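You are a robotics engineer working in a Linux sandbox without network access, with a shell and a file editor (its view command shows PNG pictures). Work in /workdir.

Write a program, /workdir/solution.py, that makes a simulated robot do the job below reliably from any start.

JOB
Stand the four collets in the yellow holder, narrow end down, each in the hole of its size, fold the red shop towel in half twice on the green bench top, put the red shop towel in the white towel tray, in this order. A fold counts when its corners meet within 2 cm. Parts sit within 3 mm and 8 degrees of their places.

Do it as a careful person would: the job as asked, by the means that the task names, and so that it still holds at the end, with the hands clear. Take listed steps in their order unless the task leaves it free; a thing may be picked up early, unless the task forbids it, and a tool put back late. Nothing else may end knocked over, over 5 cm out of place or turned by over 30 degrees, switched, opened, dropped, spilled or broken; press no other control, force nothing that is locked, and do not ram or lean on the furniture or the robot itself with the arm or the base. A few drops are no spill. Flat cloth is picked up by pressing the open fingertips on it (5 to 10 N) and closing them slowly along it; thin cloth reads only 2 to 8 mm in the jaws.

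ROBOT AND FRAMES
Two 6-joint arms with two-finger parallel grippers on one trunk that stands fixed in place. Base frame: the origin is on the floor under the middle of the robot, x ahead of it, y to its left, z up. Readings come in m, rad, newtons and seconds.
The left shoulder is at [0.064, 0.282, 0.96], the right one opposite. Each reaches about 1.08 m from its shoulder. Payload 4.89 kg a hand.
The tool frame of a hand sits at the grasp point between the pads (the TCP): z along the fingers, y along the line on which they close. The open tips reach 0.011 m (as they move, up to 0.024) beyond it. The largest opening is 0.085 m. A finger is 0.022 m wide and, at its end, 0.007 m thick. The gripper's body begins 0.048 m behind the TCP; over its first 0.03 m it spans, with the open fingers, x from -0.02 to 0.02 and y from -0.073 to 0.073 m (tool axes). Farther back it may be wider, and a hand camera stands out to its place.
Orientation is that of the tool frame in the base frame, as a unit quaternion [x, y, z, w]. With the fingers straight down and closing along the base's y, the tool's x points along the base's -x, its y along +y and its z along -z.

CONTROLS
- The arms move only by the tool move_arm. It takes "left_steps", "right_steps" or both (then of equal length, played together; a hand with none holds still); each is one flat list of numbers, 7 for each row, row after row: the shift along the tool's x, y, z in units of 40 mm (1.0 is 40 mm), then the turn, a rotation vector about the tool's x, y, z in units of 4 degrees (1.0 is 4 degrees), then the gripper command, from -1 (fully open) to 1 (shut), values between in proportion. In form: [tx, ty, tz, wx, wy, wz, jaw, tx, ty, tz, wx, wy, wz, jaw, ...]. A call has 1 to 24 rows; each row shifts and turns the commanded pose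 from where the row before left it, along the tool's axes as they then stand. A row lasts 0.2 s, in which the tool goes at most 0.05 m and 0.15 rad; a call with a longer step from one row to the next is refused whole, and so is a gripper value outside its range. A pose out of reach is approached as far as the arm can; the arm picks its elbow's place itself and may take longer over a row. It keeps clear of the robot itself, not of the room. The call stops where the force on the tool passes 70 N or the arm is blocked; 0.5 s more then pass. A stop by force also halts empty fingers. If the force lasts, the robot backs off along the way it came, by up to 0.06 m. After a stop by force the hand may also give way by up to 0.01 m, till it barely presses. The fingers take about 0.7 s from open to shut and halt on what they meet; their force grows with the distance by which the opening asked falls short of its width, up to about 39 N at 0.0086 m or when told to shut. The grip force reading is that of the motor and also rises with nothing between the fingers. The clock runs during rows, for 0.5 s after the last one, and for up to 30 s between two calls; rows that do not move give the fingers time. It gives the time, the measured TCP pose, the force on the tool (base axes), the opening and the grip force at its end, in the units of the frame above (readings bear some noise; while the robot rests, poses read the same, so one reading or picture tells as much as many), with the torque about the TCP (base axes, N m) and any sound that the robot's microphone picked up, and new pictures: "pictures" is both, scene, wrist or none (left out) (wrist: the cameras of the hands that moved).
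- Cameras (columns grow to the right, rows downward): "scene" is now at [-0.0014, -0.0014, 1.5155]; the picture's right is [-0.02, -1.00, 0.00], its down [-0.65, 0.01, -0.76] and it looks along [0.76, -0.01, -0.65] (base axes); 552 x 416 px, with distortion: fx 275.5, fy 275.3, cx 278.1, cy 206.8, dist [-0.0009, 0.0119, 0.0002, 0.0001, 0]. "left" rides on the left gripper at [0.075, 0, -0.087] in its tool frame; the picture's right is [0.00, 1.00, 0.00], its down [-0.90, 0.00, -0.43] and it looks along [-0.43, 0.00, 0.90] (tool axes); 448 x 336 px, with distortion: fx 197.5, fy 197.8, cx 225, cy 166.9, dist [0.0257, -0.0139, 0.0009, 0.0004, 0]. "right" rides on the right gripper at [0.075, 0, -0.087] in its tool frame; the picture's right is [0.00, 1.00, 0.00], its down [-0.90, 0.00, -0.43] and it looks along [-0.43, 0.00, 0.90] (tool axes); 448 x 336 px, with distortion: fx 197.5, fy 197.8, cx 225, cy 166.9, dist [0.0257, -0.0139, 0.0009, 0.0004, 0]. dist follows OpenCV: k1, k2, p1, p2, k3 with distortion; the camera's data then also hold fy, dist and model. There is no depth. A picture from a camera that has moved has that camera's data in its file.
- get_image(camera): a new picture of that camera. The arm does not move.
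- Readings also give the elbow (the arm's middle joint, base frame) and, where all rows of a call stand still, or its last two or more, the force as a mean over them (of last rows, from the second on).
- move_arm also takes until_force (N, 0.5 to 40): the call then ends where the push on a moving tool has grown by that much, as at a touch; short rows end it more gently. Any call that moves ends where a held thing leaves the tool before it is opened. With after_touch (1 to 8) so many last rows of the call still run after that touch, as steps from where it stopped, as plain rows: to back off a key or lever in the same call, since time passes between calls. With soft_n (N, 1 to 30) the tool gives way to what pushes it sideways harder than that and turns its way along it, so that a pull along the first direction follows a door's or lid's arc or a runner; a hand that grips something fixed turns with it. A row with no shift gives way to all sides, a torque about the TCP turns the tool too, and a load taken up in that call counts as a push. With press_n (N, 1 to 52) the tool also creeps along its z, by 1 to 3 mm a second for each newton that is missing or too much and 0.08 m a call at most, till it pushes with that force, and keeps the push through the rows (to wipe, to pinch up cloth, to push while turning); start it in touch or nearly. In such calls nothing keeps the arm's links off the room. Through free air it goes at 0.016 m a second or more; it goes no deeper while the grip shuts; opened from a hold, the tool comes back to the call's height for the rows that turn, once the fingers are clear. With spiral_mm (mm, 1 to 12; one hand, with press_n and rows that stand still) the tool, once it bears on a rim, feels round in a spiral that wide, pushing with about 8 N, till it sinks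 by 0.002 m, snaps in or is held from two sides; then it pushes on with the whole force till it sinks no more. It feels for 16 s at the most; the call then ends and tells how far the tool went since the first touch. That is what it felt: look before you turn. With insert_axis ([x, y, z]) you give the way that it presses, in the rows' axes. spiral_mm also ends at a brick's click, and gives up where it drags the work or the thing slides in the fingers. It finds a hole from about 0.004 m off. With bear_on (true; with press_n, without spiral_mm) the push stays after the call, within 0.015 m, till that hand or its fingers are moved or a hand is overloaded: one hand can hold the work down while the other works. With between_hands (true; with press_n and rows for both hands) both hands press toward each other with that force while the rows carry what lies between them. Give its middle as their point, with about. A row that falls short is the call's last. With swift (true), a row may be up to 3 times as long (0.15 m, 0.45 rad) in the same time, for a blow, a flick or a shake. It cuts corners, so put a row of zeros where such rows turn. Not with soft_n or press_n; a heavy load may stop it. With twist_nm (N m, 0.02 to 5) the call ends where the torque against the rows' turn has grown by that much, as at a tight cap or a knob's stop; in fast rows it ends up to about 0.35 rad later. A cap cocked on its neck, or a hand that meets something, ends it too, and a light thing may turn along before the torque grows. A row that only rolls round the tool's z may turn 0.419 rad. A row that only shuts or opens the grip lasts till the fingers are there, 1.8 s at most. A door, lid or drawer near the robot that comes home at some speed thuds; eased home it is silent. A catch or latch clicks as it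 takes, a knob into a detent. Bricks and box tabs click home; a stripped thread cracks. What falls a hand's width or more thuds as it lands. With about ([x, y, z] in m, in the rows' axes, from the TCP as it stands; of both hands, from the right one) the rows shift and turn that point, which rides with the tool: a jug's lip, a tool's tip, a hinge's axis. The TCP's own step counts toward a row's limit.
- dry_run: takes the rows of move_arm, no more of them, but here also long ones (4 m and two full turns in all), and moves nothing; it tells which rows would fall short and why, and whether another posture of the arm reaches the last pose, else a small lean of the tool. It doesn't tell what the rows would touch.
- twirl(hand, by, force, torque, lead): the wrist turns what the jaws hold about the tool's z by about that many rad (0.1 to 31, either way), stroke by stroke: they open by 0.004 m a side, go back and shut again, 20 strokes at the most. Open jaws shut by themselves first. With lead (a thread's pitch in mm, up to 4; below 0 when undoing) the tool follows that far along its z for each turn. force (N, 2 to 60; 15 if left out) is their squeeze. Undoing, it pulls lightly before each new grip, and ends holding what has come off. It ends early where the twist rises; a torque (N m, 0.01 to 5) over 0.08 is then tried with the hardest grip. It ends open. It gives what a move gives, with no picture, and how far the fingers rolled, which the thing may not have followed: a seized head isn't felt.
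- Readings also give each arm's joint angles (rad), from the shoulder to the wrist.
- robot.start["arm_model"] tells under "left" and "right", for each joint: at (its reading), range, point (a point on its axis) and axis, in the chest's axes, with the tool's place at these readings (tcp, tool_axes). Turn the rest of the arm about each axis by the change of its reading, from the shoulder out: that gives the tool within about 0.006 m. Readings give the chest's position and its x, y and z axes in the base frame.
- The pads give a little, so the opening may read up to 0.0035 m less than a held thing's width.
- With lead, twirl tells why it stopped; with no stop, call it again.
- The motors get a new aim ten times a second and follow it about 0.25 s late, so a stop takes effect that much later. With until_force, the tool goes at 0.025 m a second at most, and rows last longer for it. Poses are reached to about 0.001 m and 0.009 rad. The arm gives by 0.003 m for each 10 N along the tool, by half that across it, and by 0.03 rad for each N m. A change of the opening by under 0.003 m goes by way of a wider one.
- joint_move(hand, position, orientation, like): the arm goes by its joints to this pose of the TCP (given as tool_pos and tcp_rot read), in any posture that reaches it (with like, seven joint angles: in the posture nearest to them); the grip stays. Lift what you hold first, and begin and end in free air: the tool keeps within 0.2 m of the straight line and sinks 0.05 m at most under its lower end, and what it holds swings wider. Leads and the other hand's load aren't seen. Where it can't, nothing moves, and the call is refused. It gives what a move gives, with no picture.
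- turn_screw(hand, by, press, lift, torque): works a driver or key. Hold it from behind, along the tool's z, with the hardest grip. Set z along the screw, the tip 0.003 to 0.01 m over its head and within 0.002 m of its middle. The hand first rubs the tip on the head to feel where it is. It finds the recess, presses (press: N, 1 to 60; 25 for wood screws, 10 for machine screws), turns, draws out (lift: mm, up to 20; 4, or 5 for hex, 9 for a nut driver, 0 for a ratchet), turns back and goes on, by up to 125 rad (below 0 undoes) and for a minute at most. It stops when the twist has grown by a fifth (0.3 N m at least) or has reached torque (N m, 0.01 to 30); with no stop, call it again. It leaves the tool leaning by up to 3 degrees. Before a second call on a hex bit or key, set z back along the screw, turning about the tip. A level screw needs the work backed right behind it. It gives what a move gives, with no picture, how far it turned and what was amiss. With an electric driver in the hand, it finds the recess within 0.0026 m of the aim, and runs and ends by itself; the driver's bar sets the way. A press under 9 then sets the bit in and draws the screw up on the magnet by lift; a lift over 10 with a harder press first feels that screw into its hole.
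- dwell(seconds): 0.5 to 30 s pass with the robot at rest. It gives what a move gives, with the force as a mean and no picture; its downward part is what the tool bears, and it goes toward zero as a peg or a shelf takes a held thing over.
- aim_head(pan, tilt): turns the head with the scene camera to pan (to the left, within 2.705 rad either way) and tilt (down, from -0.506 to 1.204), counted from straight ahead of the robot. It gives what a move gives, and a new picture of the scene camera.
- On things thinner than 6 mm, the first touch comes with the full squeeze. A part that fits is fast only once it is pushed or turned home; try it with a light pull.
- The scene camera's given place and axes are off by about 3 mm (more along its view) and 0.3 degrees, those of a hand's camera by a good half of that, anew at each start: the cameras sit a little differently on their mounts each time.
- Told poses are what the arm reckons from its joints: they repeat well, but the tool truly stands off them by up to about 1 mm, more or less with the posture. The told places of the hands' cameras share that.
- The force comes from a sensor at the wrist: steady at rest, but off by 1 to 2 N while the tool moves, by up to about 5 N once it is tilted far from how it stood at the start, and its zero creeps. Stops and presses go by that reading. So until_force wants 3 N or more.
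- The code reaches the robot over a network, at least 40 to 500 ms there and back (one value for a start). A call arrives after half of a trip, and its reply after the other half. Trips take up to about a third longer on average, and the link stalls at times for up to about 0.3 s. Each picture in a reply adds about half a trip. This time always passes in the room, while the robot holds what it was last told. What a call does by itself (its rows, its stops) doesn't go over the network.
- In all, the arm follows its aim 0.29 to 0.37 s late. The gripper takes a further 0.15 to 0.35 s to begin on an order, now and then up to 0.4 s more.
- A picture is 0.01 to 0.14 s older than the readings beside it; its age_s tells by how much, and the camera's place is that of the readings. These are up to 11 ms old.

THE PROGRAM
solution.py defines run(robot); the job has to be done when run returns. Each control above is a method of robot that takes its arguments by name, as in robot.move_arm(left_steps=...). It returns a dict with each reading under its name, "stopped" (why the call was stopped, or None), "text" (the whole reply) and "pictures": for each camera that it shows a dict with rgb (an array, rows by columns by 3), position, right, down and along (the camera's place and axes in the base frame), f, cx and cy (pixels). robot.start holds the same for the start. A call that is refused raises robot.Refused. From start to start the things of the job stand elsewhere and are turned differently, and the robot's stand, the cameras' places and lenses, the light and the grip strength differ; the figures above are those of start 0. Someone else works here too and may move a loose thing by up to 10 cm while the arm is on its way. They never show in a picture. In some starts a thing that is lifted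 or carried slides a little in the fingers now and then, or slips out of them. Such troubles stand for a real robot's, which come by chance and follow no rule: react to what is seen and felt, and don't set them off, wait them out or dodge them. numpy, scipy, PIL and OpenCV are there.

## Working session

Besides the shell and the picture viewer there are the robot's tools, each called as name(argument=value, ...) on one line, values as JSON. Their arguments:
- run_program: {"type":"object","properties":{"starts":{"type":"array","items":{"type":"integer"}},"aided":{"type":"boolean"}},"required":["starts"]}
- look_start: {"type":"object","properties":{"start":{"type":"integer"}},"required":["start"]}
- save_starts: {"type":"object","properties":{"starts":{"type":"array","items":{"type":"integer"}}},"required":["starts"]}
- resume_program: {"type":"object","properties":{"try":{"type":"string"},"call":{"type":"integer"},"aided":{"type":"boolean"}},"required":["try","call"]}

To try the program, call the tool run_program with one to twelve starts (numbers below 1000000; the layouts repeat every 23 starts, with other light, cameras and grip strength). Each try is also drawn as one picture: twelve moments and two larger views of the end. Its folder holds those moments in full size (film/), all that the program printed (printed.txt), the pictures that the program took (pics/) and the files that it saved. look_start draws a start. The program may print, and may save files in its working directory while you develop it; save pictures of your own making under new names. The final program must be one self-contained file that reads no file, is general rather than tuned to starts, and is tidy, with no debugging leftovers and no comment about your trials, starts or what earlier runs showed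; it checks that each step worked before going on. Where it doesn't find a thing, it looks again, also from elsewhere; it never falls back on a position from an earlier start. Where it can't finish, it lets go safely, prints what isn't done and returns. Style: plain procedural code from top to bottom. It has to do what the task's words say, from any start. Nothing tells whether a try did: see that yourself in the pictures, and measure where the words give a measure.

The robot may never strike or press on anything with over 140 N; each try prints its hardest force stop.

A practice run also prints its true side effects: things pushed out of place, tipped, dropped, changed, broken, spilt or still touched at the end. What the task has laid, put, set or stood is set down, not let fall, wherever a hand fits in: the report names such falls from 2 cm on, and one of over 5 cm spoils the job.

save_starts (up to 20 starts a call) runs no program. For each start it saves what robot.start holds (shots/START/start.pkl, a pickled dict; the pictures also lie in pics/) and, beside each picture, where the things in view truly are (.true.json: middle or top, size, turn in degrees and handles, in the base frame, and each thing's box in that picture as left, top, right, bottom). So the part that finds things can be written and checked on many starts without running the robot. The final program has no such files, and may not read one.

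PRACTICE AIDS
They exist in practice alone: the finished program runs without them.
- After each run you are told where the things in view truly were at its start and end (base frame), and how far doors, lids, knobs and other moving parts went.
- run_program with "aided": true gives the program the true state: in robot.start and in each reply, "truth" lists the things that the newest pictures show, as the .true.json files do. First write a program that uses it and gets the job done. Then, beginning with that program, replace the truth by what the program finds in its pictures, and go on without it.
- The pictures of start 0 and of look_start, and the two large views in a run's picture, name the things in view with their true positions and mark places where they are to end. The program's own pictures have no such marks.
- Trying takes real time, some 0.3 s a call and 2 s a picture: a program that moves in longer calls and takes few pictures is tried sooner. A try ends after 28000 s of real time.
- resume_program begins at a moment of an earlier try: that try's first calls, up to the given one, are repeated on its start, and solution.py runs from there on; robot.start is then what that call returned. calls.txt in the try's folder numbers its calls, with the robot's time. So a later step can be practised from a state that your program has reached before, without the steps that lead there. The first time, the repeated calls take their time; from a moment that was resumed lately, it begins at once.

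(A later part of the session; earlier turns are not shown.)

```bash
cd /workdir; cat dev/m_cloth.py
```

```text
# ---------------------------------------------------------------- seeing the towel

def red_cells(pic):
    colours, seen = chart(pic, state["bench"] + 0.002 * (1 + state["folds"]))
    return is_red(cv2.GaussianBlur(colours, (0, 0), 0.8)) & seen & ~is_yellow(colours), seen


def crease_depth(pic, mask):
    """The strongest fine shading behind the corners that were just laid down: low where they lie smooth."""
    colours, seen = chart(pic, state["bench"] + 0.002 * (1 + state["folds"]))
    light = np.log(colours.sum(2) + 30)
    inner = cv2.erode((mask & seen).astype(np.uint8), disc(0.02)) > 0
    inner &= np.any([cells_near(xy, 0.08) for xy in state["laid"]], 0)
    return np.max(abs(cv2.GaussianBlur(light, (0, 0), 1.5) - cv2.GaussianBlur(light, (0, 0), 4))[inner], initial=0)


def towel_pictures():
    """Two pictures from above and from opposite sides: in the lane by both hands, beside it by one."""
    x, y = state["towel"]
    if abs(y - state["lane"]) < 0.15:
        travel([{hand: within_reach(hand, pose((np.clip(x, 0.7, 0.8), y + 0.1 * SIDE[hand]), state["bench"] + 0.3,
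                                               (0, -0.15 * SIDE[hand]), -SIDE[hand] * np.pi / 2))
                 for hand in HANDS}], width=OPEN, rest=1)
        return [picture(hand) for hand in HANDS]
    hand, pics = "left" if y > state["lane"] else "right", []
    park([OTHER[hand]])
    for yaw in (np.pi / 2, -np.pi / 2):
        go(hand, eye_pose(hand, (x, y), 0.26, yaw), width=OPEN, rest=1)
        pics.append(picture(hand))
    return pics


def view_towel():
    """The towel's outline, box and corners; what stands off the bench shows as the difference of two pictures."""
    for again in (False, True):
        if again:
            look_round("towel")
        pics = towel_pictures()
        (a, sees_a), (b, sees_b) = map(red_cells, pics)
        mask = largest_patch((a | ~sees_a) & (b | ~sees_b) & (a | b))
        if mask.sum() * CELL ** 2 > 0.008 and np.linalg.norm(cells_of(mask).mean(0) - state["towel"]) < 0.15:
            break
    else:
        raise Stuck("cannot see the towel")
    raised = cells_of((a ^ b) & sees_a & sees_b)
    rim = outline_of(mask)
    corners = corners_of(rim)
    for corner in corners:
        spill = np.sum(np.linalg.norm(raised - corner["tip"], axis=1) < 0.04) * CELL ** 2 / 0.08
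        corner["doubt"] += max(spill - 0.002, 0) / 0.002
    view = {"mask": mask, "rim": rim, "corners": corners, "box": box_around(rim, 0),
            "just laid": bool(state["laid"]), "creased": max(crease_depth(pic, mask) for pic in pics)}
    state.update(towel=cells_of(mask).mean(0), laid=[])
    show_view(view, pics)
    return view


def still_there(view, hands):
    """Whether the cameras of these hands show no bare bench where the towel was seen."""
    inner = cv2.erode(view["mask"].astype(np.uint8), disc(0.015)) > 0
    bare = [np.sum(bare_cells(picture(hand), state["bench"]) & inner) * CELL ** 2 for hand in hands]
    if max(bare) > 0.0002: note(" bare", bare)
    return max(bare) < 0.0005


def corner_close_up(pic, tip, inward, within):
    """The tip of the towel's corner near the place given; that place itself where the corner does not show well."""
    red = red_cells(pic)[0] & cells_near(tip, within + 0.06)
    corners = corners_of(outline_of(largest_patch(red)), 30) if largest_patch(red).sum() > 400 else []
    near = [corner for corner in corners if np.linalg.norm(corner["tip"] - tip) < within
            and corner["inward"] @ inward > 0.85 and corner["doubt"] < 7]
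    note(" tip", tip, [(corner["tip"], round(corner["doubt"], 1)) for corner in near])
    return min(near, key=lambda corner: corner["doubt"])["tip"] if near else tip


def short_hem(view):
    """The left and right corner of a straight short hem that faces the robot more than not, or None."""
    hems = []
    for a, b in itertools.permutations(view["corners"], 2):
        run = (b["index"] - a["index"]) % len(view["rim"]) * 0.001
        line = a["tip"] - b["tip"]
        if (abs(np.linalg.norm(line) - SHORT) < 0.03 and run < SHORT + 0.03 and unit(line)[1] > 0.4
                and a["doubt"] + b["doubt"] < 9):
            hems.append((a, b))
    return min(hems, key=lambda hem: hem[0]["doubt"] + hem[1]["doubt"], default=None)


def hem_slack(hem):
    """How much cloth lies in ridges just behind the hem, told by how its corners point towards each other."""
    left, right = (corner["tip"] + 0.05 * np.sqrt(2) * corner["inward"] for corner in hem)
    return np.clip(SHORT - 0.1 - np.linalg.norm(left - right), 0, 0.04)


def is_folded(view, folds):
    """Whether the outline is the full rectangle of a towel folded so often with its corners together.

    Sliding skews the outline a little, so the narrow limits hold only for a towel that has just been laid down.
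    """
    over = 2 * view["box"]["half"] - SIZES[folds]
    limits = np.add(OVERSIZE[folds], 0 if view["just laid"] else 0.004)
    filled = view["mask"].sum() * CELL ** 2 / np.prod(2 * view["box"]["half"])
    notch = CELL * cv2.distanceTransform(hull_of(view["mask"]), cv2.DIST_L2, 5)[~view["mask"]].max()
    note(" folded?", folds, over, filled, view["creased"], notch)
    return all(over > -0.005) and all(over < limits) and filled > 0.86 and notch < 0.012 and view["creased"] < 0.11


# ---------------------------------------------------------------- spreading and sliding the towel

def holds_cloth(hand):
    return 0.0006 < opening(hand) < 0.02 and state["jaws"][hand] == 0


def lift_hands(hands, height):
    travel([{hand: within_reach(hand, shifted(where(hand), height * UP)) for hand in hands}], step=0.02)


def pinch_pose(hand, corner):
    """Cost and pose of the easiest way to set both open fingertips on the corner, one behind the other."""
    spot, best = corner["tip"] + PLEAT_INSET * corner["inward"], (np.inf, None)
    deeper = np.clip((state["front"] + 0.03 - spot[0]) / max(corner["inward"][0], 0.1), 0, 0.06)
    spot = spot + deeper * corner["inward"]
    if (spot[0] < state["front"] + 0.025 or outside_box(state["holder"], spot) < 0.02
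            or abs(outside_box(state["tray"], spot)) < 0.025):
        return best
    for flip, twist, lean in itertools.product((1, -1), (0, 0.25, -0.25, 0.5, -0.5), np.arange(-0.5, 0.51, 0.125)):
        yaw = wrap(bearing(corner["inward"]) + flip * np.pi / 2 + twist)
        cost = 2 * abs(twist) + abs(lean) + 8 * lean ** 2 + 40 * deeper + 0.05 * abs(yaw + SIDE[hand] * 1.2)
        q = pose(spot, state["bench"] + 0.011 * abs(np.sin(lean)) - tip_shortfall(PLEAT), lean * heading(yaw), yaw)
        if (cost < best[0] and abs(yaw) < 2.6 and reaches(hand, shifted(q, 0.05 * UP), 0.02)
                and headroom(hand, q) > 0.01 and finger_room(q, PLEAT, state["obstacles"]) > 0.006):
            best = (cost, q)
    return best


def pinch(view, hand, q):
    """Presses the open fingertips on the cloth, closes them slowly along it and lifts; a weak hold is given up."""
    go(hand, within_reach(hand, shifted(q, 0.12 * UP)), shifted(q, 0.08 * UP), width=PLEAT, rest=1)
    if not still_there(view, [hand]):
        return
    go(hand, shifted(q, 0.035 * UP), step=0.02)
    go(hand, shifted(q, -0.008 * UP), step=0.0035, until_force=4)
    here = where(hand)
    if here[2] > q[2] + 0.018:
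        lift_hands([hand], 0.08)
        return
    widths = [PLEAT] * 4 + list(np.linspace(PLEAT, 0.008, 9)[1:]) + [0.008] * 3 + [0] * 4
    play({hand: [here] * len(widths)}, {hand: widths}, press_n=7, insert_axis=(axes(here).T @ -UP).tolist())
    squeeze([hand])
    note("pinch", hand, q, here[2], opening(hand), state["reading"][hand + "_grip_force"])
    lift_hands([hand], 0.07)
    note(" lifted", opening(hand), state["reading"][hand + "_grip_force"])
    firm = opening(hand) > 0.0018 and state["reading"][hand + "_grip_force"] > 10
    if holds_cloth(hand) and not firm and len(state["tried"]) < 4:
        go(hand, shifted(q, 0.015 * UP), step=0.005, until_force=4)
        set_jaws([hand], PLEAT)
        lift_hands([hand], 0.08)


def drag_over_edge(hand):
    """Lets the towel hang from the hand in front of the bench and draws it over the edge, which opens it."""
    front, length = state["front"], np.hypot(SHORT, LONG) - 0.04
    yaw = np.pi / 2 * np.sign(where(hand)[5])

    def at(x, height):
        return within_reach(hand, pose((x, state["lane"]), state["bench"] + height, yaw=yaw))

    end = max(x for x in np.arange(0.8, front + 0.06 + length, 0.005)
              if reaches(hand, at(x, 0.015)) and np.linalg.norm(at(x, 0.015)[3:5]) < 0.8)
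    rest = front + 0.06 + length - end
    for poses, step in (([at(np.clip(state["towel"][0], 0.72, 0.85), 0.28), at(front + 0.06, length + 0.02)], 0.035),
                        ([at(front - 0.08, length), at(front - 0.08, 0.2), at(front - 0.07, 0.04)], 0.035),
                        ([at(x, 0.03) for x in np.linspace(front + 0.1, end, 4)], 0.025),
                        ([at(end - 0.01, 0.03 + 1.5 * rest), at(end, 0.015)], 0.025)):
        if holds_cloth(hand):
            go(hand, *poses, step=step)
    set_jaws([hand], PLEAT)
    lift_hands([hand], 0.08)
    state.update(towel=np.array([0.82, state["lane"]]), dragged=True, tried=[])


def press_along(view, stations):
    """Sets the fingertips on the cloth at the first station and slides it through the others; tells whether it did."""
    hands = list(stations[0])
    travel([{hand: within_reach(hand, shifted(q, 0.08 * UP)) for hand, q in stations[0].items()}], width=0.02, rest=1)
    if view is not None and not still_there(view, hands):
        return False
    travel([{hand: shifted(q, 0.02 * UP) for hand, q in stations[0].items()}], step=0.02)
    for hand, q in stations[0].items():
        go(hand, shifted(q, -0.01 * UP), step=0.0025, until_force=3)
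    rise = {hand: where(hand)[2] - state["bench"] for hand in hands}
    travel([{hand: shifted(q, rise[hand] * UP) for hand, q in poses.items()} for poses in stations[:1] * 2 + stations],
           step=0.012, turn=0.08, press_n=5)
    note("slide", [stations[-1][hand] - stations[0][hand] for hand in hands], list(rise.values()))
    lift_hands(hands, 0.04)
    return True


def faces_edge(corner):
    return corner["tip"][0] < state["front"] + 0.11 and corner["inward"][0] > 0.8


def way_to_edge(view, hand, corner):
    """Poses that slide the corner up to the bench's edge, or from there over it; None where that way is not free."""
    spot = corner["tip"] + LEAD * corner["inward"]
    goal = np.array([state["front"] + LEAD + (-EDGE_GAP - CORNER_BITE if faces_edge(corner) else 0.04),
                     np.clip(corner["tip"][1], state["lane"] - 0.1, state["lane"] + 0.1)])
    path = np.linspace(spot, goal, 12)
    ahead = path[np.linalg.norm(path - spot, axis=1) > LEAD + 0.02]
    if (spot[0] < state["front"] + 0.012 or corner["inward"][0] < -0.3
            or any(view["mask"][row, col] for col, row in to_cells(ahead).astype(int))
            or min(outside_box(state[name], path).min() for name in ("holder", "tray")) < 0.05):
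        return None
    return [within_reach(hand, pose(xy, state["bench"], yaw=yaw))
            for xy, yaw in zip(path, np.linspace(bearing(corner["inward"]), 0, 12))]


def draw_out(view):
    """Takes the towel by its likeliest corner and draws it out; after a drag that is mostly the one that trailed.

    A pleat leaves a crease, so the corner is slid over the bench's edge and gripped flat wherever that can be done.
    """
    choices = []
    for corner, hand in itertools.product(view["corners"], HANDS):
        track = None if state["layered"] else way_to_edge(view, hand, corner)
        if track:
            cost, q = np.linalg.norm(track[0][3:5]) - SIDE[hand] * track[0][1] - 3, None
        else:
            cost, q = pinch_pose(hand, corner)
        tried = sum(np.linalg.norm(corner["tip"] - tip) < 0.02 for tip in state["tried"])
        trailed = state["dragged"] and corner["tip"][0] < view["rim"][:, 0].min() + 0.01
        choices.append((cost + corner["doubt"] + 2 * tried - 3 * trailed, hand, corner, track, q))
    cost, hand, corner, track, q = min(choices, key=lambda choice: choice[0], default=[np.inf] * 5)
    if cost == np.inf:
        raise Stuck("cannot get hold of the towel")
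    state["tried"].append(corner["tip"])
    park([OTHER[hand]])
    if not track:
        pinch(view, hand, q)
    elif press_along(view, [{hand: q} for q in track]):
        state["towel"] = state["towel"] + (track[-1] - track[0])[:2] / 2
        if faces_edge(corner) and grip_overhang({hand: edge_pose(hand, track[-1][1], 0)}):
            lift_from_edge(hand)
    if holds_cloth(hand):
        state["layered"] = track is not None and opening(hand) > 0.0022
        drag_over_edge(hand)


def slide(view, spots, pivot, goal, turn, spread=0.0):
    """With fingertips on two spots, brings the towel's pivot to the goal and turns it; tells whether it did."""
    def track(yaw, tilt):
        stations = []
        for part in np.linspace(0, 1, 6):
            spin = np.c_[heading(part * turn), across(heading(part * turn))]
            left, right = (pivot + part * (goal - pivot) + spin @ (spot - pivot) for spot in spots)
            line = unit(left - right)
            left, right = left + part * spread / 2 * line, right - part * spread / 2 * line
            stations.append({hand: within_reach(hand, pose(xy, state["bench"], -SIDE[hand] * tilt * line,
                                                           bearing(line) - np.pi / 2 - SIDE[hand] * yaw))
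                             for hand, xy in zip(HANDS, (left, right))})
        return stations

    def room(stations):
        return min(min(0.025, gap_between(poses), *(headroom(hand, q) + 0.015 for hand, q in poses.items()))
                   for poses in stations)

    return press_along(view, max((track(yaw, tilt) for tilt in (0, 0.15, 0.3) for yaw in (0, np.pi / 2)), key=room))


def slide_hem(view, left, right, x, inset=0.035):
    """Brings the towel's near edge, given by its ends, square across the lane at x; a single hem is drawn taut."""
    along, inset = unit(left - right), min(inset, np.linalg.norm(left - right) / 2 - 0.05)
    spots = [end - side * inset * along - 0.05 * across(along) for end, side in ((left, 1), (right, -1))]
    spread = 0 if state["folds"] else hem_slack(short_hem(view)) + TAUT
    note(" spread", spread)
    turn = wrap(np.pi / 2 - bearing(along))
    return slide(view, spots, (left + right) / 2, np.array([x, state["lane"]]), turn, spread)


def line_up_spread(view):
    """Gives the ends of a short hem that lies flat and square near the bench's edge, or makes one move towards that.

    The side to which the halved towel will lie open is chosen so that the corner last dragged by ends lowest.
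    """
    hem = short_hem(view)
    if hem is not None and (state["dragged"] or not state["layered"]):
        left, right = (corner["tip"] for corner in hem)
        askew = left[0] - right[0]
        if abs(askew) > 0.03 or np.linalg.norm((left + right) / 2 - [state["front"] + 0.04, state["lane"]]) > 0.03:
            if abs(askew) > 0.08:
                state["open side"] = np.sign(askew)
            slide_hem(view, left, right, state["front"] + 0.035, 0.05)
            return None
        if all(corner["doubt"] < 4.5 for corner in hem) and abs(np.linalg.norm(left - right) - SHORT) < 0.017:
            return left, right
    draw_out(view)
    return None


def line_up_folded(view):
    """Gives the near ends of the folded towel once it lies lengthwise in the lane, or turns it towards that."""
    middle, axis, half = (view["box"][key] for key in ("middle", "axis", "half"))
    goal, turn = np.array([state["front"] + 0.04 + half[0], state["lane"]]), -bearing(axis)
    if abs(turn) < 0.12 and np.linalg.norm(middle - goal) < 0.025:
        ends = [middle - (half[0] - 0.002) * axis + side * (half[1] - 0.002) * across(axis) for side in (1, -1)]
        return [next((corner["tip"] for corner in view["corners"] if np.linalg.norm(corner["tip"] - end) < 0.012), end)
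                for end in ends]
    if abs(turn) > 1.1:
        turn = (-0.8 if state["folds"] == 1 else 0.8) * state["open side"]
    spots = [middle + side * 0.75 * half[1] * heading(np.pi / 2 - turn / 2) for side in (1, -1)]
    slide(view, spots, middle, goal, turn)
    return None


# ---------------------------------------------------------------- taking the towel at the bench's edge

def edge_pose(hand, y, splay):
    """The flattest pose in which the hand meets the bench's front edge, with its wrist swung outward by the splay."""
    for lean in np.arange(1.45, 0.9, -0.02):
        q = pose((state["front"] - EDGE_GAP, y), state["bench"] + 0.001, lean * heading(-SIDE[hand] * splay),
                 -SIDE[hand] * (np.pi / 2 + splay))
        if reaches(hand, shifted(q, [-0.03, 0, -0.01]), 0.005):
            break
    return q


def grip_overhang(poses):
    """Lifts the jutting cloth with the lower finger and shuts the upper one on it; after a miss it is slid back.

    The finger draws back as it rises, which strokes a drooping corner straight. Four layers are first bent
    upward as they will be when laid down, so that they don't shift against each other then.
    """
    def lower_pad_at(x, z, width=0.055):
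        return {hand: shifted(q, [x, 0, z] + axes(q) @ [0, np.sign(axes(q)[2, 1]) * width / 2, tip_shortfall(width)])
                for hand, q in poses.items()}

    def narrow(z, to):
        widths = [*np.linspace(0.055, to, 7), to, to]
        play({hand: [lower_pad_at(-STROKE, z, width)[hand] for width in widths] for hand in poses},
             {hand: [*widths[1:], to] for hand in poses})

    depth, slot = 0.033 + 0.006 * state["folds"], 0.01 + 0.002 * state["folds"]
    travel([lower_pad_at(-0.005 - depth, 0.06), lower_pad_at(-0.01 - depth, -depth)], width=0.055)
    travel([lower_pad_at(0.001, -depth)], step=0.015)
    travel([lower_pad_at(0.001, -0.02), lower_pad_at(-0.005, -0.011), lower_pad_at(-STROKE, 0)], step=0.005)
    if state["folds"] < 2:
        narrow(0, slot)
        travel([lower_pad_at(0.002, -0.002, slot), lower_pad_at(0, -0.002, slot)], step=0.004)
    else:
        poses = {hand: pose(q, q[2], unit(q[3:5]), q[5]) for hand, q in poses.items()}
        travel([lower_pad_at(-STROKE, 0.003)], turn=0.08)
        narrow(0.003, 0.009)
    snap("jaws", *poses)
    squeeze(poses)
    note("gripped", [(opening(hand), state["reading"][hand + "_grip_force"]) for hand in poses])
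    if all(map(holds_cloth, poses)):
        return True
    set_jaws(poses, 0.03, rest=2)
    travel([lower_pad_at(-0.04, -0.012, 0.03), lower_pad_at(-0.04, 0.08)], step=0.02)
    middle = np.array([state["front"] + 0.07, np.mean([q[1] for q in poses.values()])])
    slide(None, [middle + [0, 0.05], middle - [0, 0.05]], middle, middle + [0.06, 0], 0)
    return False


def carry(stations, step):
    """Takes the hands that hold the towel through the stations; tells whether they all still hold it."""
    for _ in range(2):
        if not all(map(holds_cloth, stations[0])) or not travel(stations, step=step, rest=1):
            break
    return all(map(holds_cloth, stations[0]))


def lift_from_edge(hand):
    """Raises the corner held at the bench's edge to above the bench."""
    start = where(hand)
    return carry([{hand: pose(start[:2] + [x, 0], state["bench"] + height, (lean, 0), start[5])}
                  for x, height, lean in ((0.015, 0.055, 1.1), (0.08, 0.165, 0.6), (0.16, 0.27, 0.15))], 0.015)


def release(hands, way):
    """Opens the jaws so that only the finger on the side given moves away, and never downward; then lifts the hands."""
    widths = list(np.linspace(0, 0.045, 8)[1:]) + [0.045] * 3
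    tracks = {}
    for hand in hands:
        q = where(hand)
        slope = abs(axes(q)[2, 1])
        tracks[hand] = [shifted(q, np.r_[way, slope + 4 * width] * width / 2) for width in [0, 0] + widths[:-2]]
    play(tracks, {hand: [max(width, 0.009) for width in widths] for hand in hands})
    lift_hands(hands, 0.05)


def after_slip():
    """Frees the hands; one that still holds the towel first draws it onto the bench."""
    for hand in HANDS:
        if not holds_cloth(hand):
            go(hand, shifted(where(hand), [-0.02, 0, 0.06]), width=OPEN)
            park([hand])
    for hand in filter(holds_cloth, HANDS):
        lift_hands([hand], 0.06)
        drag_over_edge(hand)
    look_round("towel")
    state.update(layered=state["folds"] > 0, folds=0)


# ---------------------------------------------------------------- steps 2 and 3: folding and stowing

def fold(width):
    """Takes the two jutting corners and lays them on the opposite two.

    The open towel is first hung in front of the bench and drawn flat over its edge, and is folded back towards
    the robot. The halved one, whose layers are to stay together, stays on the bench and is folded away from it.
    """
    for splay in np.arange(0, 0.4, 0.04):
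        poses = {hand: edge_pose(hand, state["lane"] + SIDE[hand] * (width / 2 - INSET), splay) for hand in HANDS}
        if gap_between(poses) > 0.06:
            break
    if not grip_overhang(poses):
        return
    front, span = state["front"], where("left")[1] - where("right")[1] - 0.002
    half = SIZES[state["folds"]][0] / 2
    way = 1 if state["folds"] else -1
    origin, ahead = np.array([front + (0.07 + half if way > 0 else 0.035), state["lane"]]), heading(0)

    def at(x, height, lean=0.0):
        return {hand: within_reach(hand, pose(origin + x * ahead + side * span / 2 * across(ahead),
                                              state["bench"] + height, lean * ahead - side * splay * across(ahead),
                                              bearing(ahead) - side * (np.pi / 2 + splay * lean / 2)))
                for hand, side in SIDE.items()}

    def arc(degrees, lean=0.0):
        x, height = (half - 0.028) * heading(np.radians(degrees))
        return at(-way * (half + x), height, -way * lean)

    def far_hem(within):
        left, right = (corner_close_up(picture(hand), origin + SIDE[hand] * (span / 2 + INSET) * across(ahead),
                                       unit(-way * ahead - SIDE[hand] * across(ahead)), within) for hand in HANDS)
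        return (left + right) / 2, across(unit(right - left))

    edge = front - origin[0]
    if way < 0:
        held = (carry([at(edge - 0.03, 0.1, 1.1), at(edge - 0.06, LONG - 0.02, 0.2),
                       at(edge - 0.09, LONG - 0.07)], 0.035)
                and carry([at(edge - 0.07, 0.04)], 0.035)
                and carry([at(edge + half, 0.03), at(edge + LONG - 0.012, 0.08)], 0.025)
                and carry([arc(degrees) for degrees in (50, 70, 90, 105)], 0.02))
    else:
        held = carry([at(edge - 0.02, 0.04, 1.0), at(edge - 0.015, 0.085, 0.5),
                      arc(70, -0.2), arc(90), arc(105)], 0.015)
    lean, height, tab = (0.25, 0.024, 0.025) if state["folds"] else (0.2, 0.016, 0.027)
    if held:
        origin, ahead = far_hem(0.05)
        snap("target", *HANDS, size=2)
        held = carry([at(-way * (tab + 0.9 * (above - height)), above, -way * lean)
                      for above in (0.57 * half, 0.035)], 0.015)
    if held:
        origin, ahead = far_hem(0.02)
        held = carry([at(-way * tab, height, -way * lean)], 0.01)
    if not held:
        after_slip()
        return
    note(" forces", force("left"), force("right"))
    snap("down", *HANDS)
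    release(HANDS, way * ahead)
    snap("free", *HANDS)
    state.update(folds=state["folds"] + 1, towel=origin - way * half / 2 * ahead, dragged=False,
                 laid=[q[:2] for q in at(0, 0).values()])


def stow(view, corner):
    """Takes the towel by the corner where its four layers end, lays it into the tray and pats that corner flat."""
    tray, floor, middle = state["tray"], state["bench"] + TRAY_FLOOR, view["box"]["middle"]
    turn, half = wrap(np.pi - bearing(corner - middle)), np.hypot(SHORT, LONG) / 4
    if not slide(view, [middle + side * 0.055 * heading(np.pi / 2 - turn / 2) for side in (1, -1)], corner,
                 np.array([state["front"] - EDGE_GAP - STROKE - STACK_BITE, state["lane"]]), turn):
        return
    park(["left"])
    side, free = state["open side"], 2 * half - STACK_BITE
    if not grip_overhang({"right": edge_pose("right", state["lane"], 0) * [1, 1, 1, 1, 1, side]}):
        return

    def ahead():
        return heading(bearing(tray["axis"]) - side * np.arctan2(SHORT, LONG))

    def at(x, height, lean=0.15):
        return {"right": within_reach("right", pose(tray["middle"] + x * ahead(), floor + height, lean * ahead(),
                                                    bearing(ahead()) + side * np.pi / 2))}

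    held = lift_from_edge("right") and carry([at(half, free + 0.06)], 0.02)
    if held:
        follow_tray()
        park(["left"])
        snap("hang", "right", size=2)
        held = (carry([at(half + 0.055, free + 0.05)], 0.02)
                and carry([at(half + 0.055, free + 0.018), at(half + 0.015, free - 0.01, 0.4),
                           at(half + 0.025 - 0.65 * free, 0.5 * free, 0.7)], 0.01)
                and carry([at(half + 0.03 - free, 0.045, 0.8), at(half + 0.004 - free, 0.02, 0.7)], 0.008))
    if not held:
        after_slip()
        return
    note(" forces", force("right"))
    snap("down", "right", size=2)
    release(["right"], -ahead())
    snap("half", "right", size=2)
    travel([at(0.035 - half, 0.07, 0), at(0.035 - half, 0.03, 0)], width=0.01, step=0.015)
    travel([at(0.035 - half, -0.002, 0)], step=0.003, until_force=3)
    lift_hands(["right"], 0.07)
    snap("free", "right", size=2)
    state.update(towel=tray["middle"], laid=[tray["middle"] - half * ahead()])


def fold_and_stow_towel():
    """Looks at the towel before each move, so that whatever went wrong is taken up again from where it stands."""
    for _ in range(MOVES):
        view = view_towel()
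        if state["folds"] and not is_folded(view, state["folds"]):
            state.update(folds=0, layered=True)
        outside = outside_box(state["tray"], view["rim"])
        if state["folds"] == 2 and outside.max() < 0:
            return
        if np.median(outside) < 0.02:
            state["folds"] = 0
        ends = line_up_folded(view) if state["folds"] else line_up_spread(view)
        if ends is not None and state["folds"] == 2:
            stow(view, ends[0] if state["open side"] > 0 else ends[1])
        elif ends is not None and slide_hem(view, *ends, state["front"] - OVERHANG):
            fold(np.linalg.norm(ends[0] - ends[1]) if state["folds"] else SHORT)
    raise Stuck("the towel does not stay folded")
```

View /workdir/runs/075_start46010/film.png

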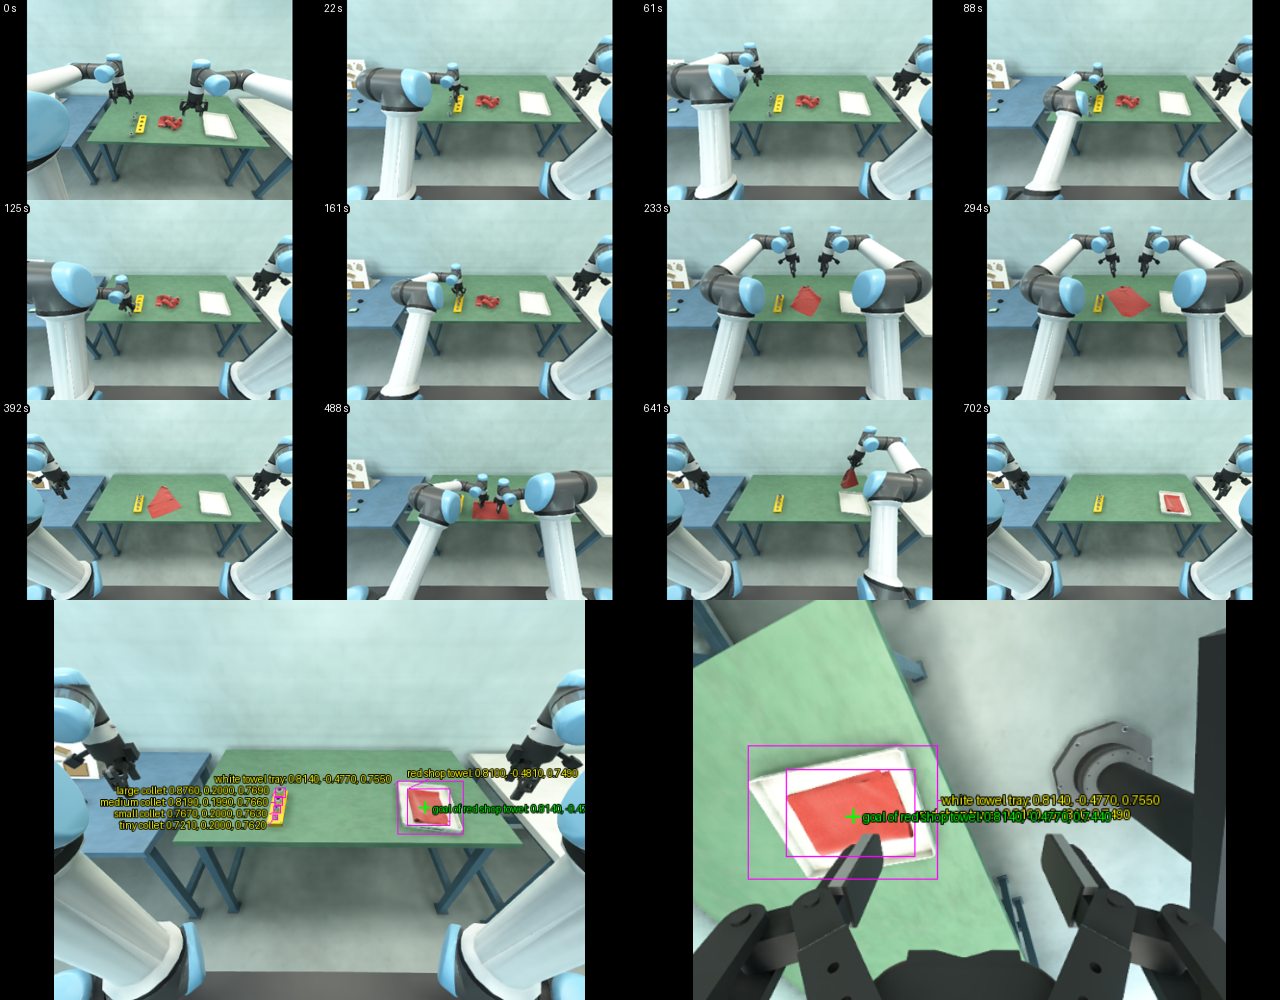

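```bash
cd /workdir; python3 - <<'E'
from PIL import Image, ImageDraw
import glob, json
fs=sorted(glob.glob('runs/075_start46010/pics/*_right.png'))
print([f[-13:-10] for f in fs])
fs=fs[-20:]
W=Image.new('RGB',(448*4,336*5))
for i,f in enumerate(fs):
    im=Image.open(f).convert('RGB'); ImageDraw.Draw(im).text((4,4),f[-13:],fill=(0,0,255)); W.paste(im,(448*(i%4),336*(i//4)))
W.save('v/a.png')
E
```

```text
['000', '027', '030', '034', '121', '132', '136', '153', '156', '181', '184', '193', '196', '230', '233', '242', '245', '265', '268', '274', '277', '286', '289', '297', '301', '316', '319', '325', '328', '337', '340', '348', '351', '371', '385', '388']
```

View /workdir/v/a.png

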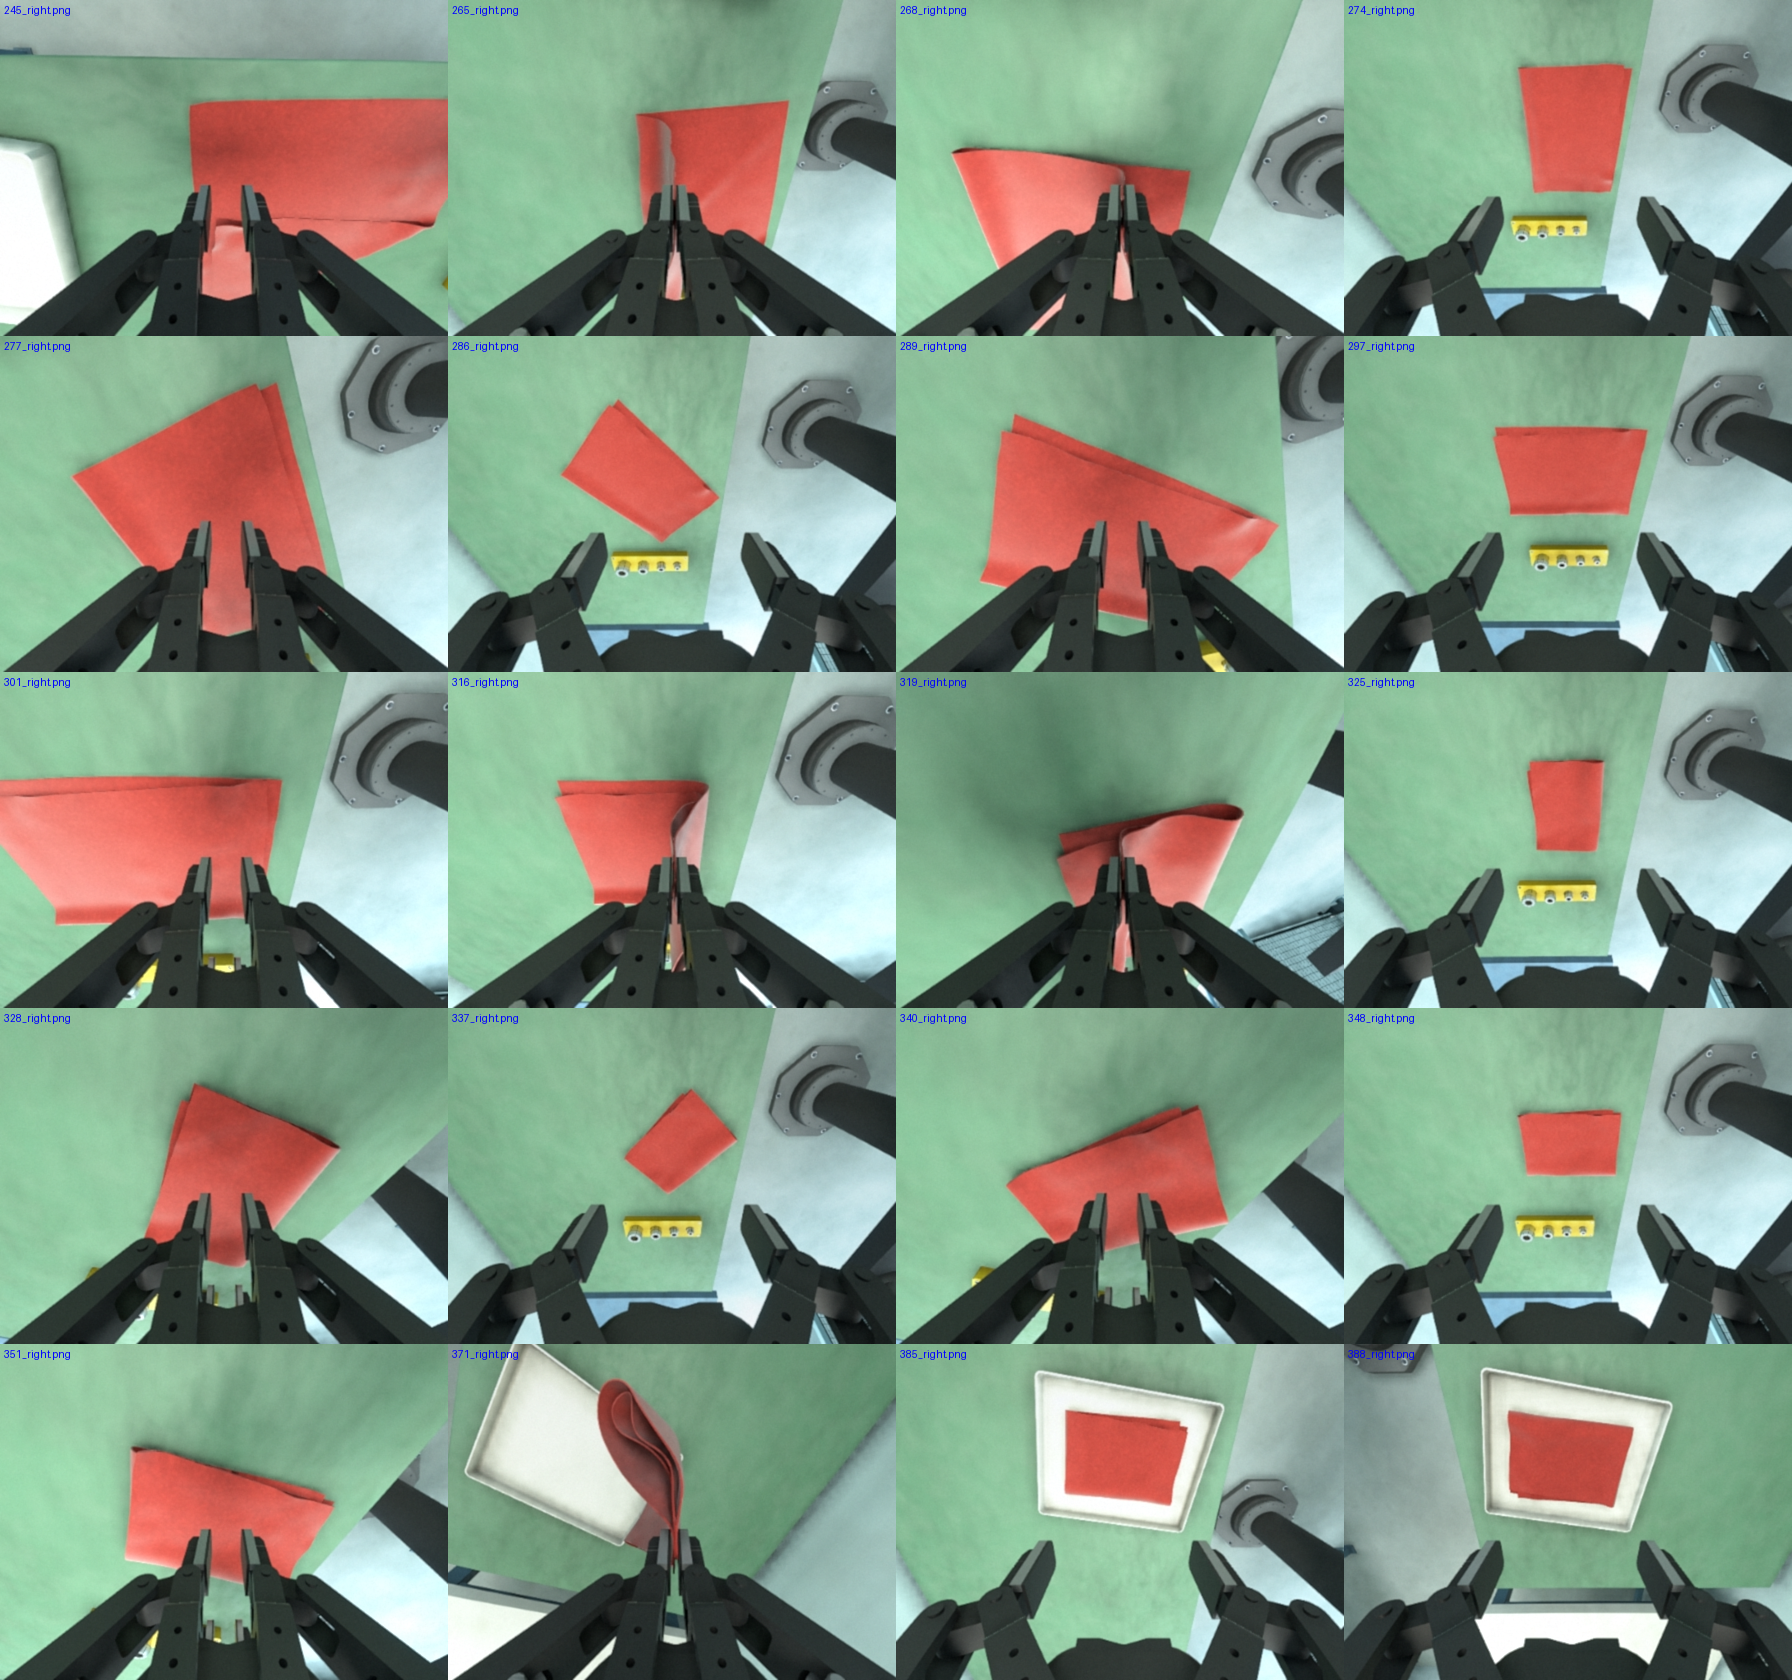

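```bash
cd /workdir; cat dev/fd.py; cat dev/dbg.py; cat dev/t9.py | head -40; cat dev/m_outline.py; ls runs | cut -d_ -f1 | uniq -c | tail -32 | tr '\n' ' '; for r in $(ls runs | cut -d_ -f1 | uniq | tail -32); do n=$(ls runs/${r}_*/log.txt 2>/dev/null | wc -l); echo -n "$r:$n "; done
```

```text
import re,glob,sys
for d in sorted(glob.glob(f'/workdir/runs/{sys.argv[1]}_*')):
    out=[]
    for l in open(d+'/log.txt'):
        m=re.search(r'VIEW.* d ([\d ]+)$',l.strip())
        if m: D=list(map(int,m.group(1).split()))
        if 'folded?' in l:
            k='folded? 1' in l
            n=[float(x) for x in re.findall(r'-?\d*\.\d*',l)]; out.append(f"({max(D[:2]) if k else max(D)}){n[0]*1000:.0f},{n[1]*1000:.0f}"+(f",{n[2]*100:.0f},{n[3]*100:.0f}" if n[3] else '')+(f"n{n[4]*1000:.0f}" if len(n)>4 else ""))
    print(d.split('start')[-1],*out)


import time, json, re, pickle
np.set_printoptions(precision=3, suppress=True, linewidth=200)
def force(hand): return np.array(state["reading"][hand + "_wrist_force"])
def dwell(seconds): state["reading"] = state["robot"].dwell(seconds=seconds)
def log(*a):
    with open("log.txt","a") as f: print("%.0f"%state["reading"]["time"],*a,file=f)
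def note(*a): log(re.sub(r'np.float\d\d|array|[(),]','',re.sub(r'(\.\d{4})\d+',r'\1',' '.join(map(str,a)))))
class Counting:
    def __init__(s,r): s.r=r; s.n=0; s.start=r.start; s.Refused=r.Refused
    def __getattr__(s,k):
        def f(**a):
            s.n+=1; out=getattr(s.r,k)(**a)
            for cam,p in out.get("pictures",{}).items():
                g=globals().get("GAIN",{}).get(cam)
                if g:
                    im=p["rgb"]*g
                    if g<1: im=im+np.random.randn(*im.shape[:2],1)*3.2+np.random.randn(*im.shape)*2.4
                    p["rgb"]=np.clip(im,0,255).astype(np.uint8)
            state.setdefault("T",{}).update({x["name"]:x for x in out.get("truth",[])})
            return out
        return f
def begin(robot, saved=None):
    state.update(bench=0.74, tried=[], folds=0, dragged=False, met=set(), collets={}); state["camera error"]={}
    if saved: state.update(pickle.load(open(saved,"rb")))
    state.update(robot=Counting(robot), reading=robot.start)
    if "left_tool_pos" not in robot.start: dwell(0.5)
    state["jaws"] = {h: (opening(h) if opening(h) > 0.012 else 0) for h in HANDS}
def keep(tag):
    pickle.dump({k:v for k,v in state.items() if k not in ("robot","reading")},open(f"state_{tag}.pkl","wb"))
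def true_corners():
    t=state.get("T",{}).get("red shop towel")
    return np.array(t["own_corners"]) if t else np.zeros((4,3))
def mism(C):
    D=np.linalg.norm(C[:,None]-C,axis=2)*1000
    return "d "+" ".join("%.0f"%D[i,j] for i,j in((0,3),(1,2),(0,1),(2,3),(0,2),(1,3)))
def mm(C): return " ".join("%.0f,%.0f,%.0f"%tuple(1000*(c-[0,0,0.74])) for c in C)
CROPS=[]
def snap(tag,*cams,size=1):
    for cam in cams:
        im=np.asarray(picture(cam)["rgb"])[:,:,::-1]
        if size==0: continue
        im=cv2.resize(im[130:250,145:305] if size==1 else im,(240,180),interpolation=cv2.INTER_CUBIC if size==1 else cv2.INTER_AREA)
        cv2.putText(im,"%.0f %s"%(state["reading"]["time"],tag),(2,12),0,0.45,(255,0,255),1); CROPS.append(im)
        c=CROPS+[CROPS[0]*0]*(-len(CROPS)%8)
        cv2.imwrite("crops.png",np.vstack([np.hstack(c[i:i+8]) for i in range(0,len(c),8)]))
    C=true_corners(); log("   T",tag,mm(C),mism(C))
VIEWS=[0]
def show_view(view,pics):
    C=true_corners(); VIEWS[0]+=1; tag="%02d"%VIEWS[0]
    ims=[chart(p,0.742) for p in pics]
    left=(chart_points(0)[...,1]>state["towel"][1])&ims[0][1]|~ims[1][1]
    im=np.ascontiguousarray(np.where(left[...,None],ims[0][0],ims[1][0]).astype(np.uint8))
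    P=lambda xy:tuple(np.round(to_cells(xy)).astype(int).tolist())
    for k in view["corners"]:
        if k["doubt"]<8: cv2.putText(im,"%.1f"%k["doubt"],P(k["tip"]-0.015*k["inward"]+[0,0.015]),0,0.4,(0,0,0),1)
    for k,c in enumerate(C): cv2.circle(im,P(c),2,(0,0,255),-1)
    a=to_cells([1.14,(state["lane"] if abs(state["lane"]-state["towel"][1])<0.15 else state["towel"][1])+0.27]).astype(int)
    cv2.imwrite(f"ov_{tag}.png",im[a[1]:a[1]+380,a[0]:a[0]+360,::-1]); keep(tag)
    log("VIEW",tag,"call",state["robot"].n,"area %.2f"%(view["mask"].sum()*CELL**2/SHORT/LONG),(2000*view["box"]["half"]).round(),mm(C),mism(C))
_play=play
def play(tracks, widths, **o):
    r=_play(tracks, widths, **o)
    off={h:np.linalg.norm((where(h)-t[-1])[:3]) for h,t in tracks.items()}
    if (r and "until_force" not in o) or (not r and max(off.values())>0.006 and "press_n" not in o): note("  !!",r and r[:75],[round(v,3) for v in off.values()],[where(h) for h in tracks],"gap %.3f"%gap_between({h:where(h) for h in HANDS}))
    return r
def shot(tag):
    snap(tag,"right",size=2)
    pic=picture("left"); q=where("right"); u,v=project(pic,(np.r_[state["tray"]["middle"],0.74]+q[:3])/2).astype(int)
    u=np.clip(u,100,448-100); v=np.clip(v,75,336-75)
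    im=cv2.resize(np.asarray(pic["rgb"])[v-75:v+75,u-100:u+100,::-1][::-1,::-1],(240,180),interpolation=cv2.INTER_CUBIC); CROPS.append(im)
    c=CROPS+[CROPS[0]*0]*(-len(CROPS)%8)
    cv2.imwrite("crops.png",np.vstack([np.hstack(c[i:i+8]) for i in range(0,len(c),8)]))
import cv2,glob,numpy as np,json,sys
sys.path.insert(0,'/workdir'); import solution as S
np.set_printoptions(precision=3,suppress=True)
def load(f):
    p={k:np.array(v) if isinstance(v,list) else v for k,v in json.load(open(f[:-3]+'json')).items()}; p['rgb']=cv2.imread(f)[...,::-1]
    if 'scene' not in f: p['opening']=0.085
    return p
S.state['bench']=0.74
if __name__=="__main__":
    p=load(sorted(glob.glob('/workdir/runs/057_start2314/pics/*scene.png'))[1])
    u,v=S.project(p,[0.8,0.2,0.76]).astype(int)
    c=p['rgb'][v-40:v+40,u-40:u+40]
    print(c[38:43,30:52:3].reshape(-1,3).tolist()[:16])
    m=(S.is_yellow(c)*255).astype(np.uint8)
    cv2.imwrite('/workdir/v/a.png',np.hstack([p['rgb'][...,::-1],cv2.resize(c[...,::-1],(416,416),interpolation=0),cv2.resize(np.dstack([m]*3),(416,416),interpolation=0)]))

# ---------------------------------------------------------------- the towel's outline

def outline_of(mask):
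    """The patch's rim, anticlockwise from above, as points one millimetre apart."""
    fine = cv2.resize(cv2.GaussianBlur(mask.astype(np.float32), (0, 0), 0.7), None, fx=3, fy=3) > 0.42
    rim = max(cv2.findContours(fine.astype(np.uint8), cv2.RETR_EXTERNAL, cv2.CHAIN_APPROX_NONE)[0], key=len)
    rim = ndimage.gaussian_filter1d(from_cells((rim[:, 0] - 1) / 3), 2, axis=0, mode="wrap")
    if cv2.contourArea(rim.astype(np.float32), oriented=True) < 0:
        rim = rim[::-1]
    run = np.r_[0, np.cumsum(np.linalg.norm(np.diff(rim, axis=0), axis=1))]
    marks = np.arange(0, run[-1], 0.001)
    return np.stack([np.interp(marks, run, rim[:, k]) for k in (0, 1)], -1)


def line_through(points):
    """Middle, direction (first to last) and scatter of the best line through the points."""
    middle = points.mean(0)
    _, spread, ways = np.linalg.svd(points - middle, full_matrices=False)
    return middle, ways[0] * np.sign(ways[0] @ (points[-1] - points[0])), spread[1] / np.sqrt(len(points))


def corner_at(rim, index, arm=45):
    (a, u, rough_a), (b, v, rough_b) = (line_through(rim.take(index + way * np.arange(6, arm), 0, mode="wrap"))
                                        for way in (1, -1))
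    inward = unit(u + v)
    near = rim.take(index + np.arange(-12, 13), 0, mode="wrap")
    meet = a + u * (across(v) @ (b - a)) / (across(v) @ u + 1e-9)
    blunt = np.min((near - meet) @ inward)
    return {"index": index, "tip": meet + inward * (blunt - 0.002), "inward": inward, "blunt": abs(blunt),
            "angle": np.arccos(np.clip(u @ v, -1, 1)), "rough": rough_a + rough_b}


def corners_of(rim, arm=45):
    """The sharp outward bends of the rim, each with a doubt that is low for a flat square corner."""
    ahead, behind = np.roll(rim, -25, 0) - rim, np.roll(rim, 25, 0) - rim
    angle = np.arctan2(ahead[:, 0] * behind[:, 1] - ahead[:, 1] * behind[:, 0], (ahead * behind).sum(1)) % (2 * np.pi)
    peaks = np.flatnonzero((angle == ndimage.minimum_filter1d(angle, 51, mode="wrap")) & (angle < 2.5))
    found = [corner_at(rim, index, arm) for index in peaks]
    for corner in found:
        corner["doubt"] = (abs(corner["angle"] - np.pi / 2) / 0.2 + corner["rough"] / 0.001
                           + max(corner["blunt"] - 0.002, 0) / 0.003)
    return [corner for corner in found if np.linalg.norm(corner["tip"] - rim[corner["index"]]) < 0.02]
      4 036       4 037      12 038       1 039       1 040      12 041       6 042      12 043       8 044       8 045       1 046       1 047       1 048      12 049       1 050       1 051       1 052       1 053      12 054       1 055      12 056      12 057      12 066       1 067       1 068       1 069       1 070       1 071       1 072       1 073       1 074      12 075 036:4 037:4 038:12 039:1 040:1 041:12 042:6 043:12 044:8 045:8 046:1 047:1 048:1 049:12 050:1 051:1 052:1 053:1 054:12 055:1 056:0 057:0 066:12 067:1 068:1 069:1 070:1 071:1 072:1 073:1 074:1 075:0 
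```

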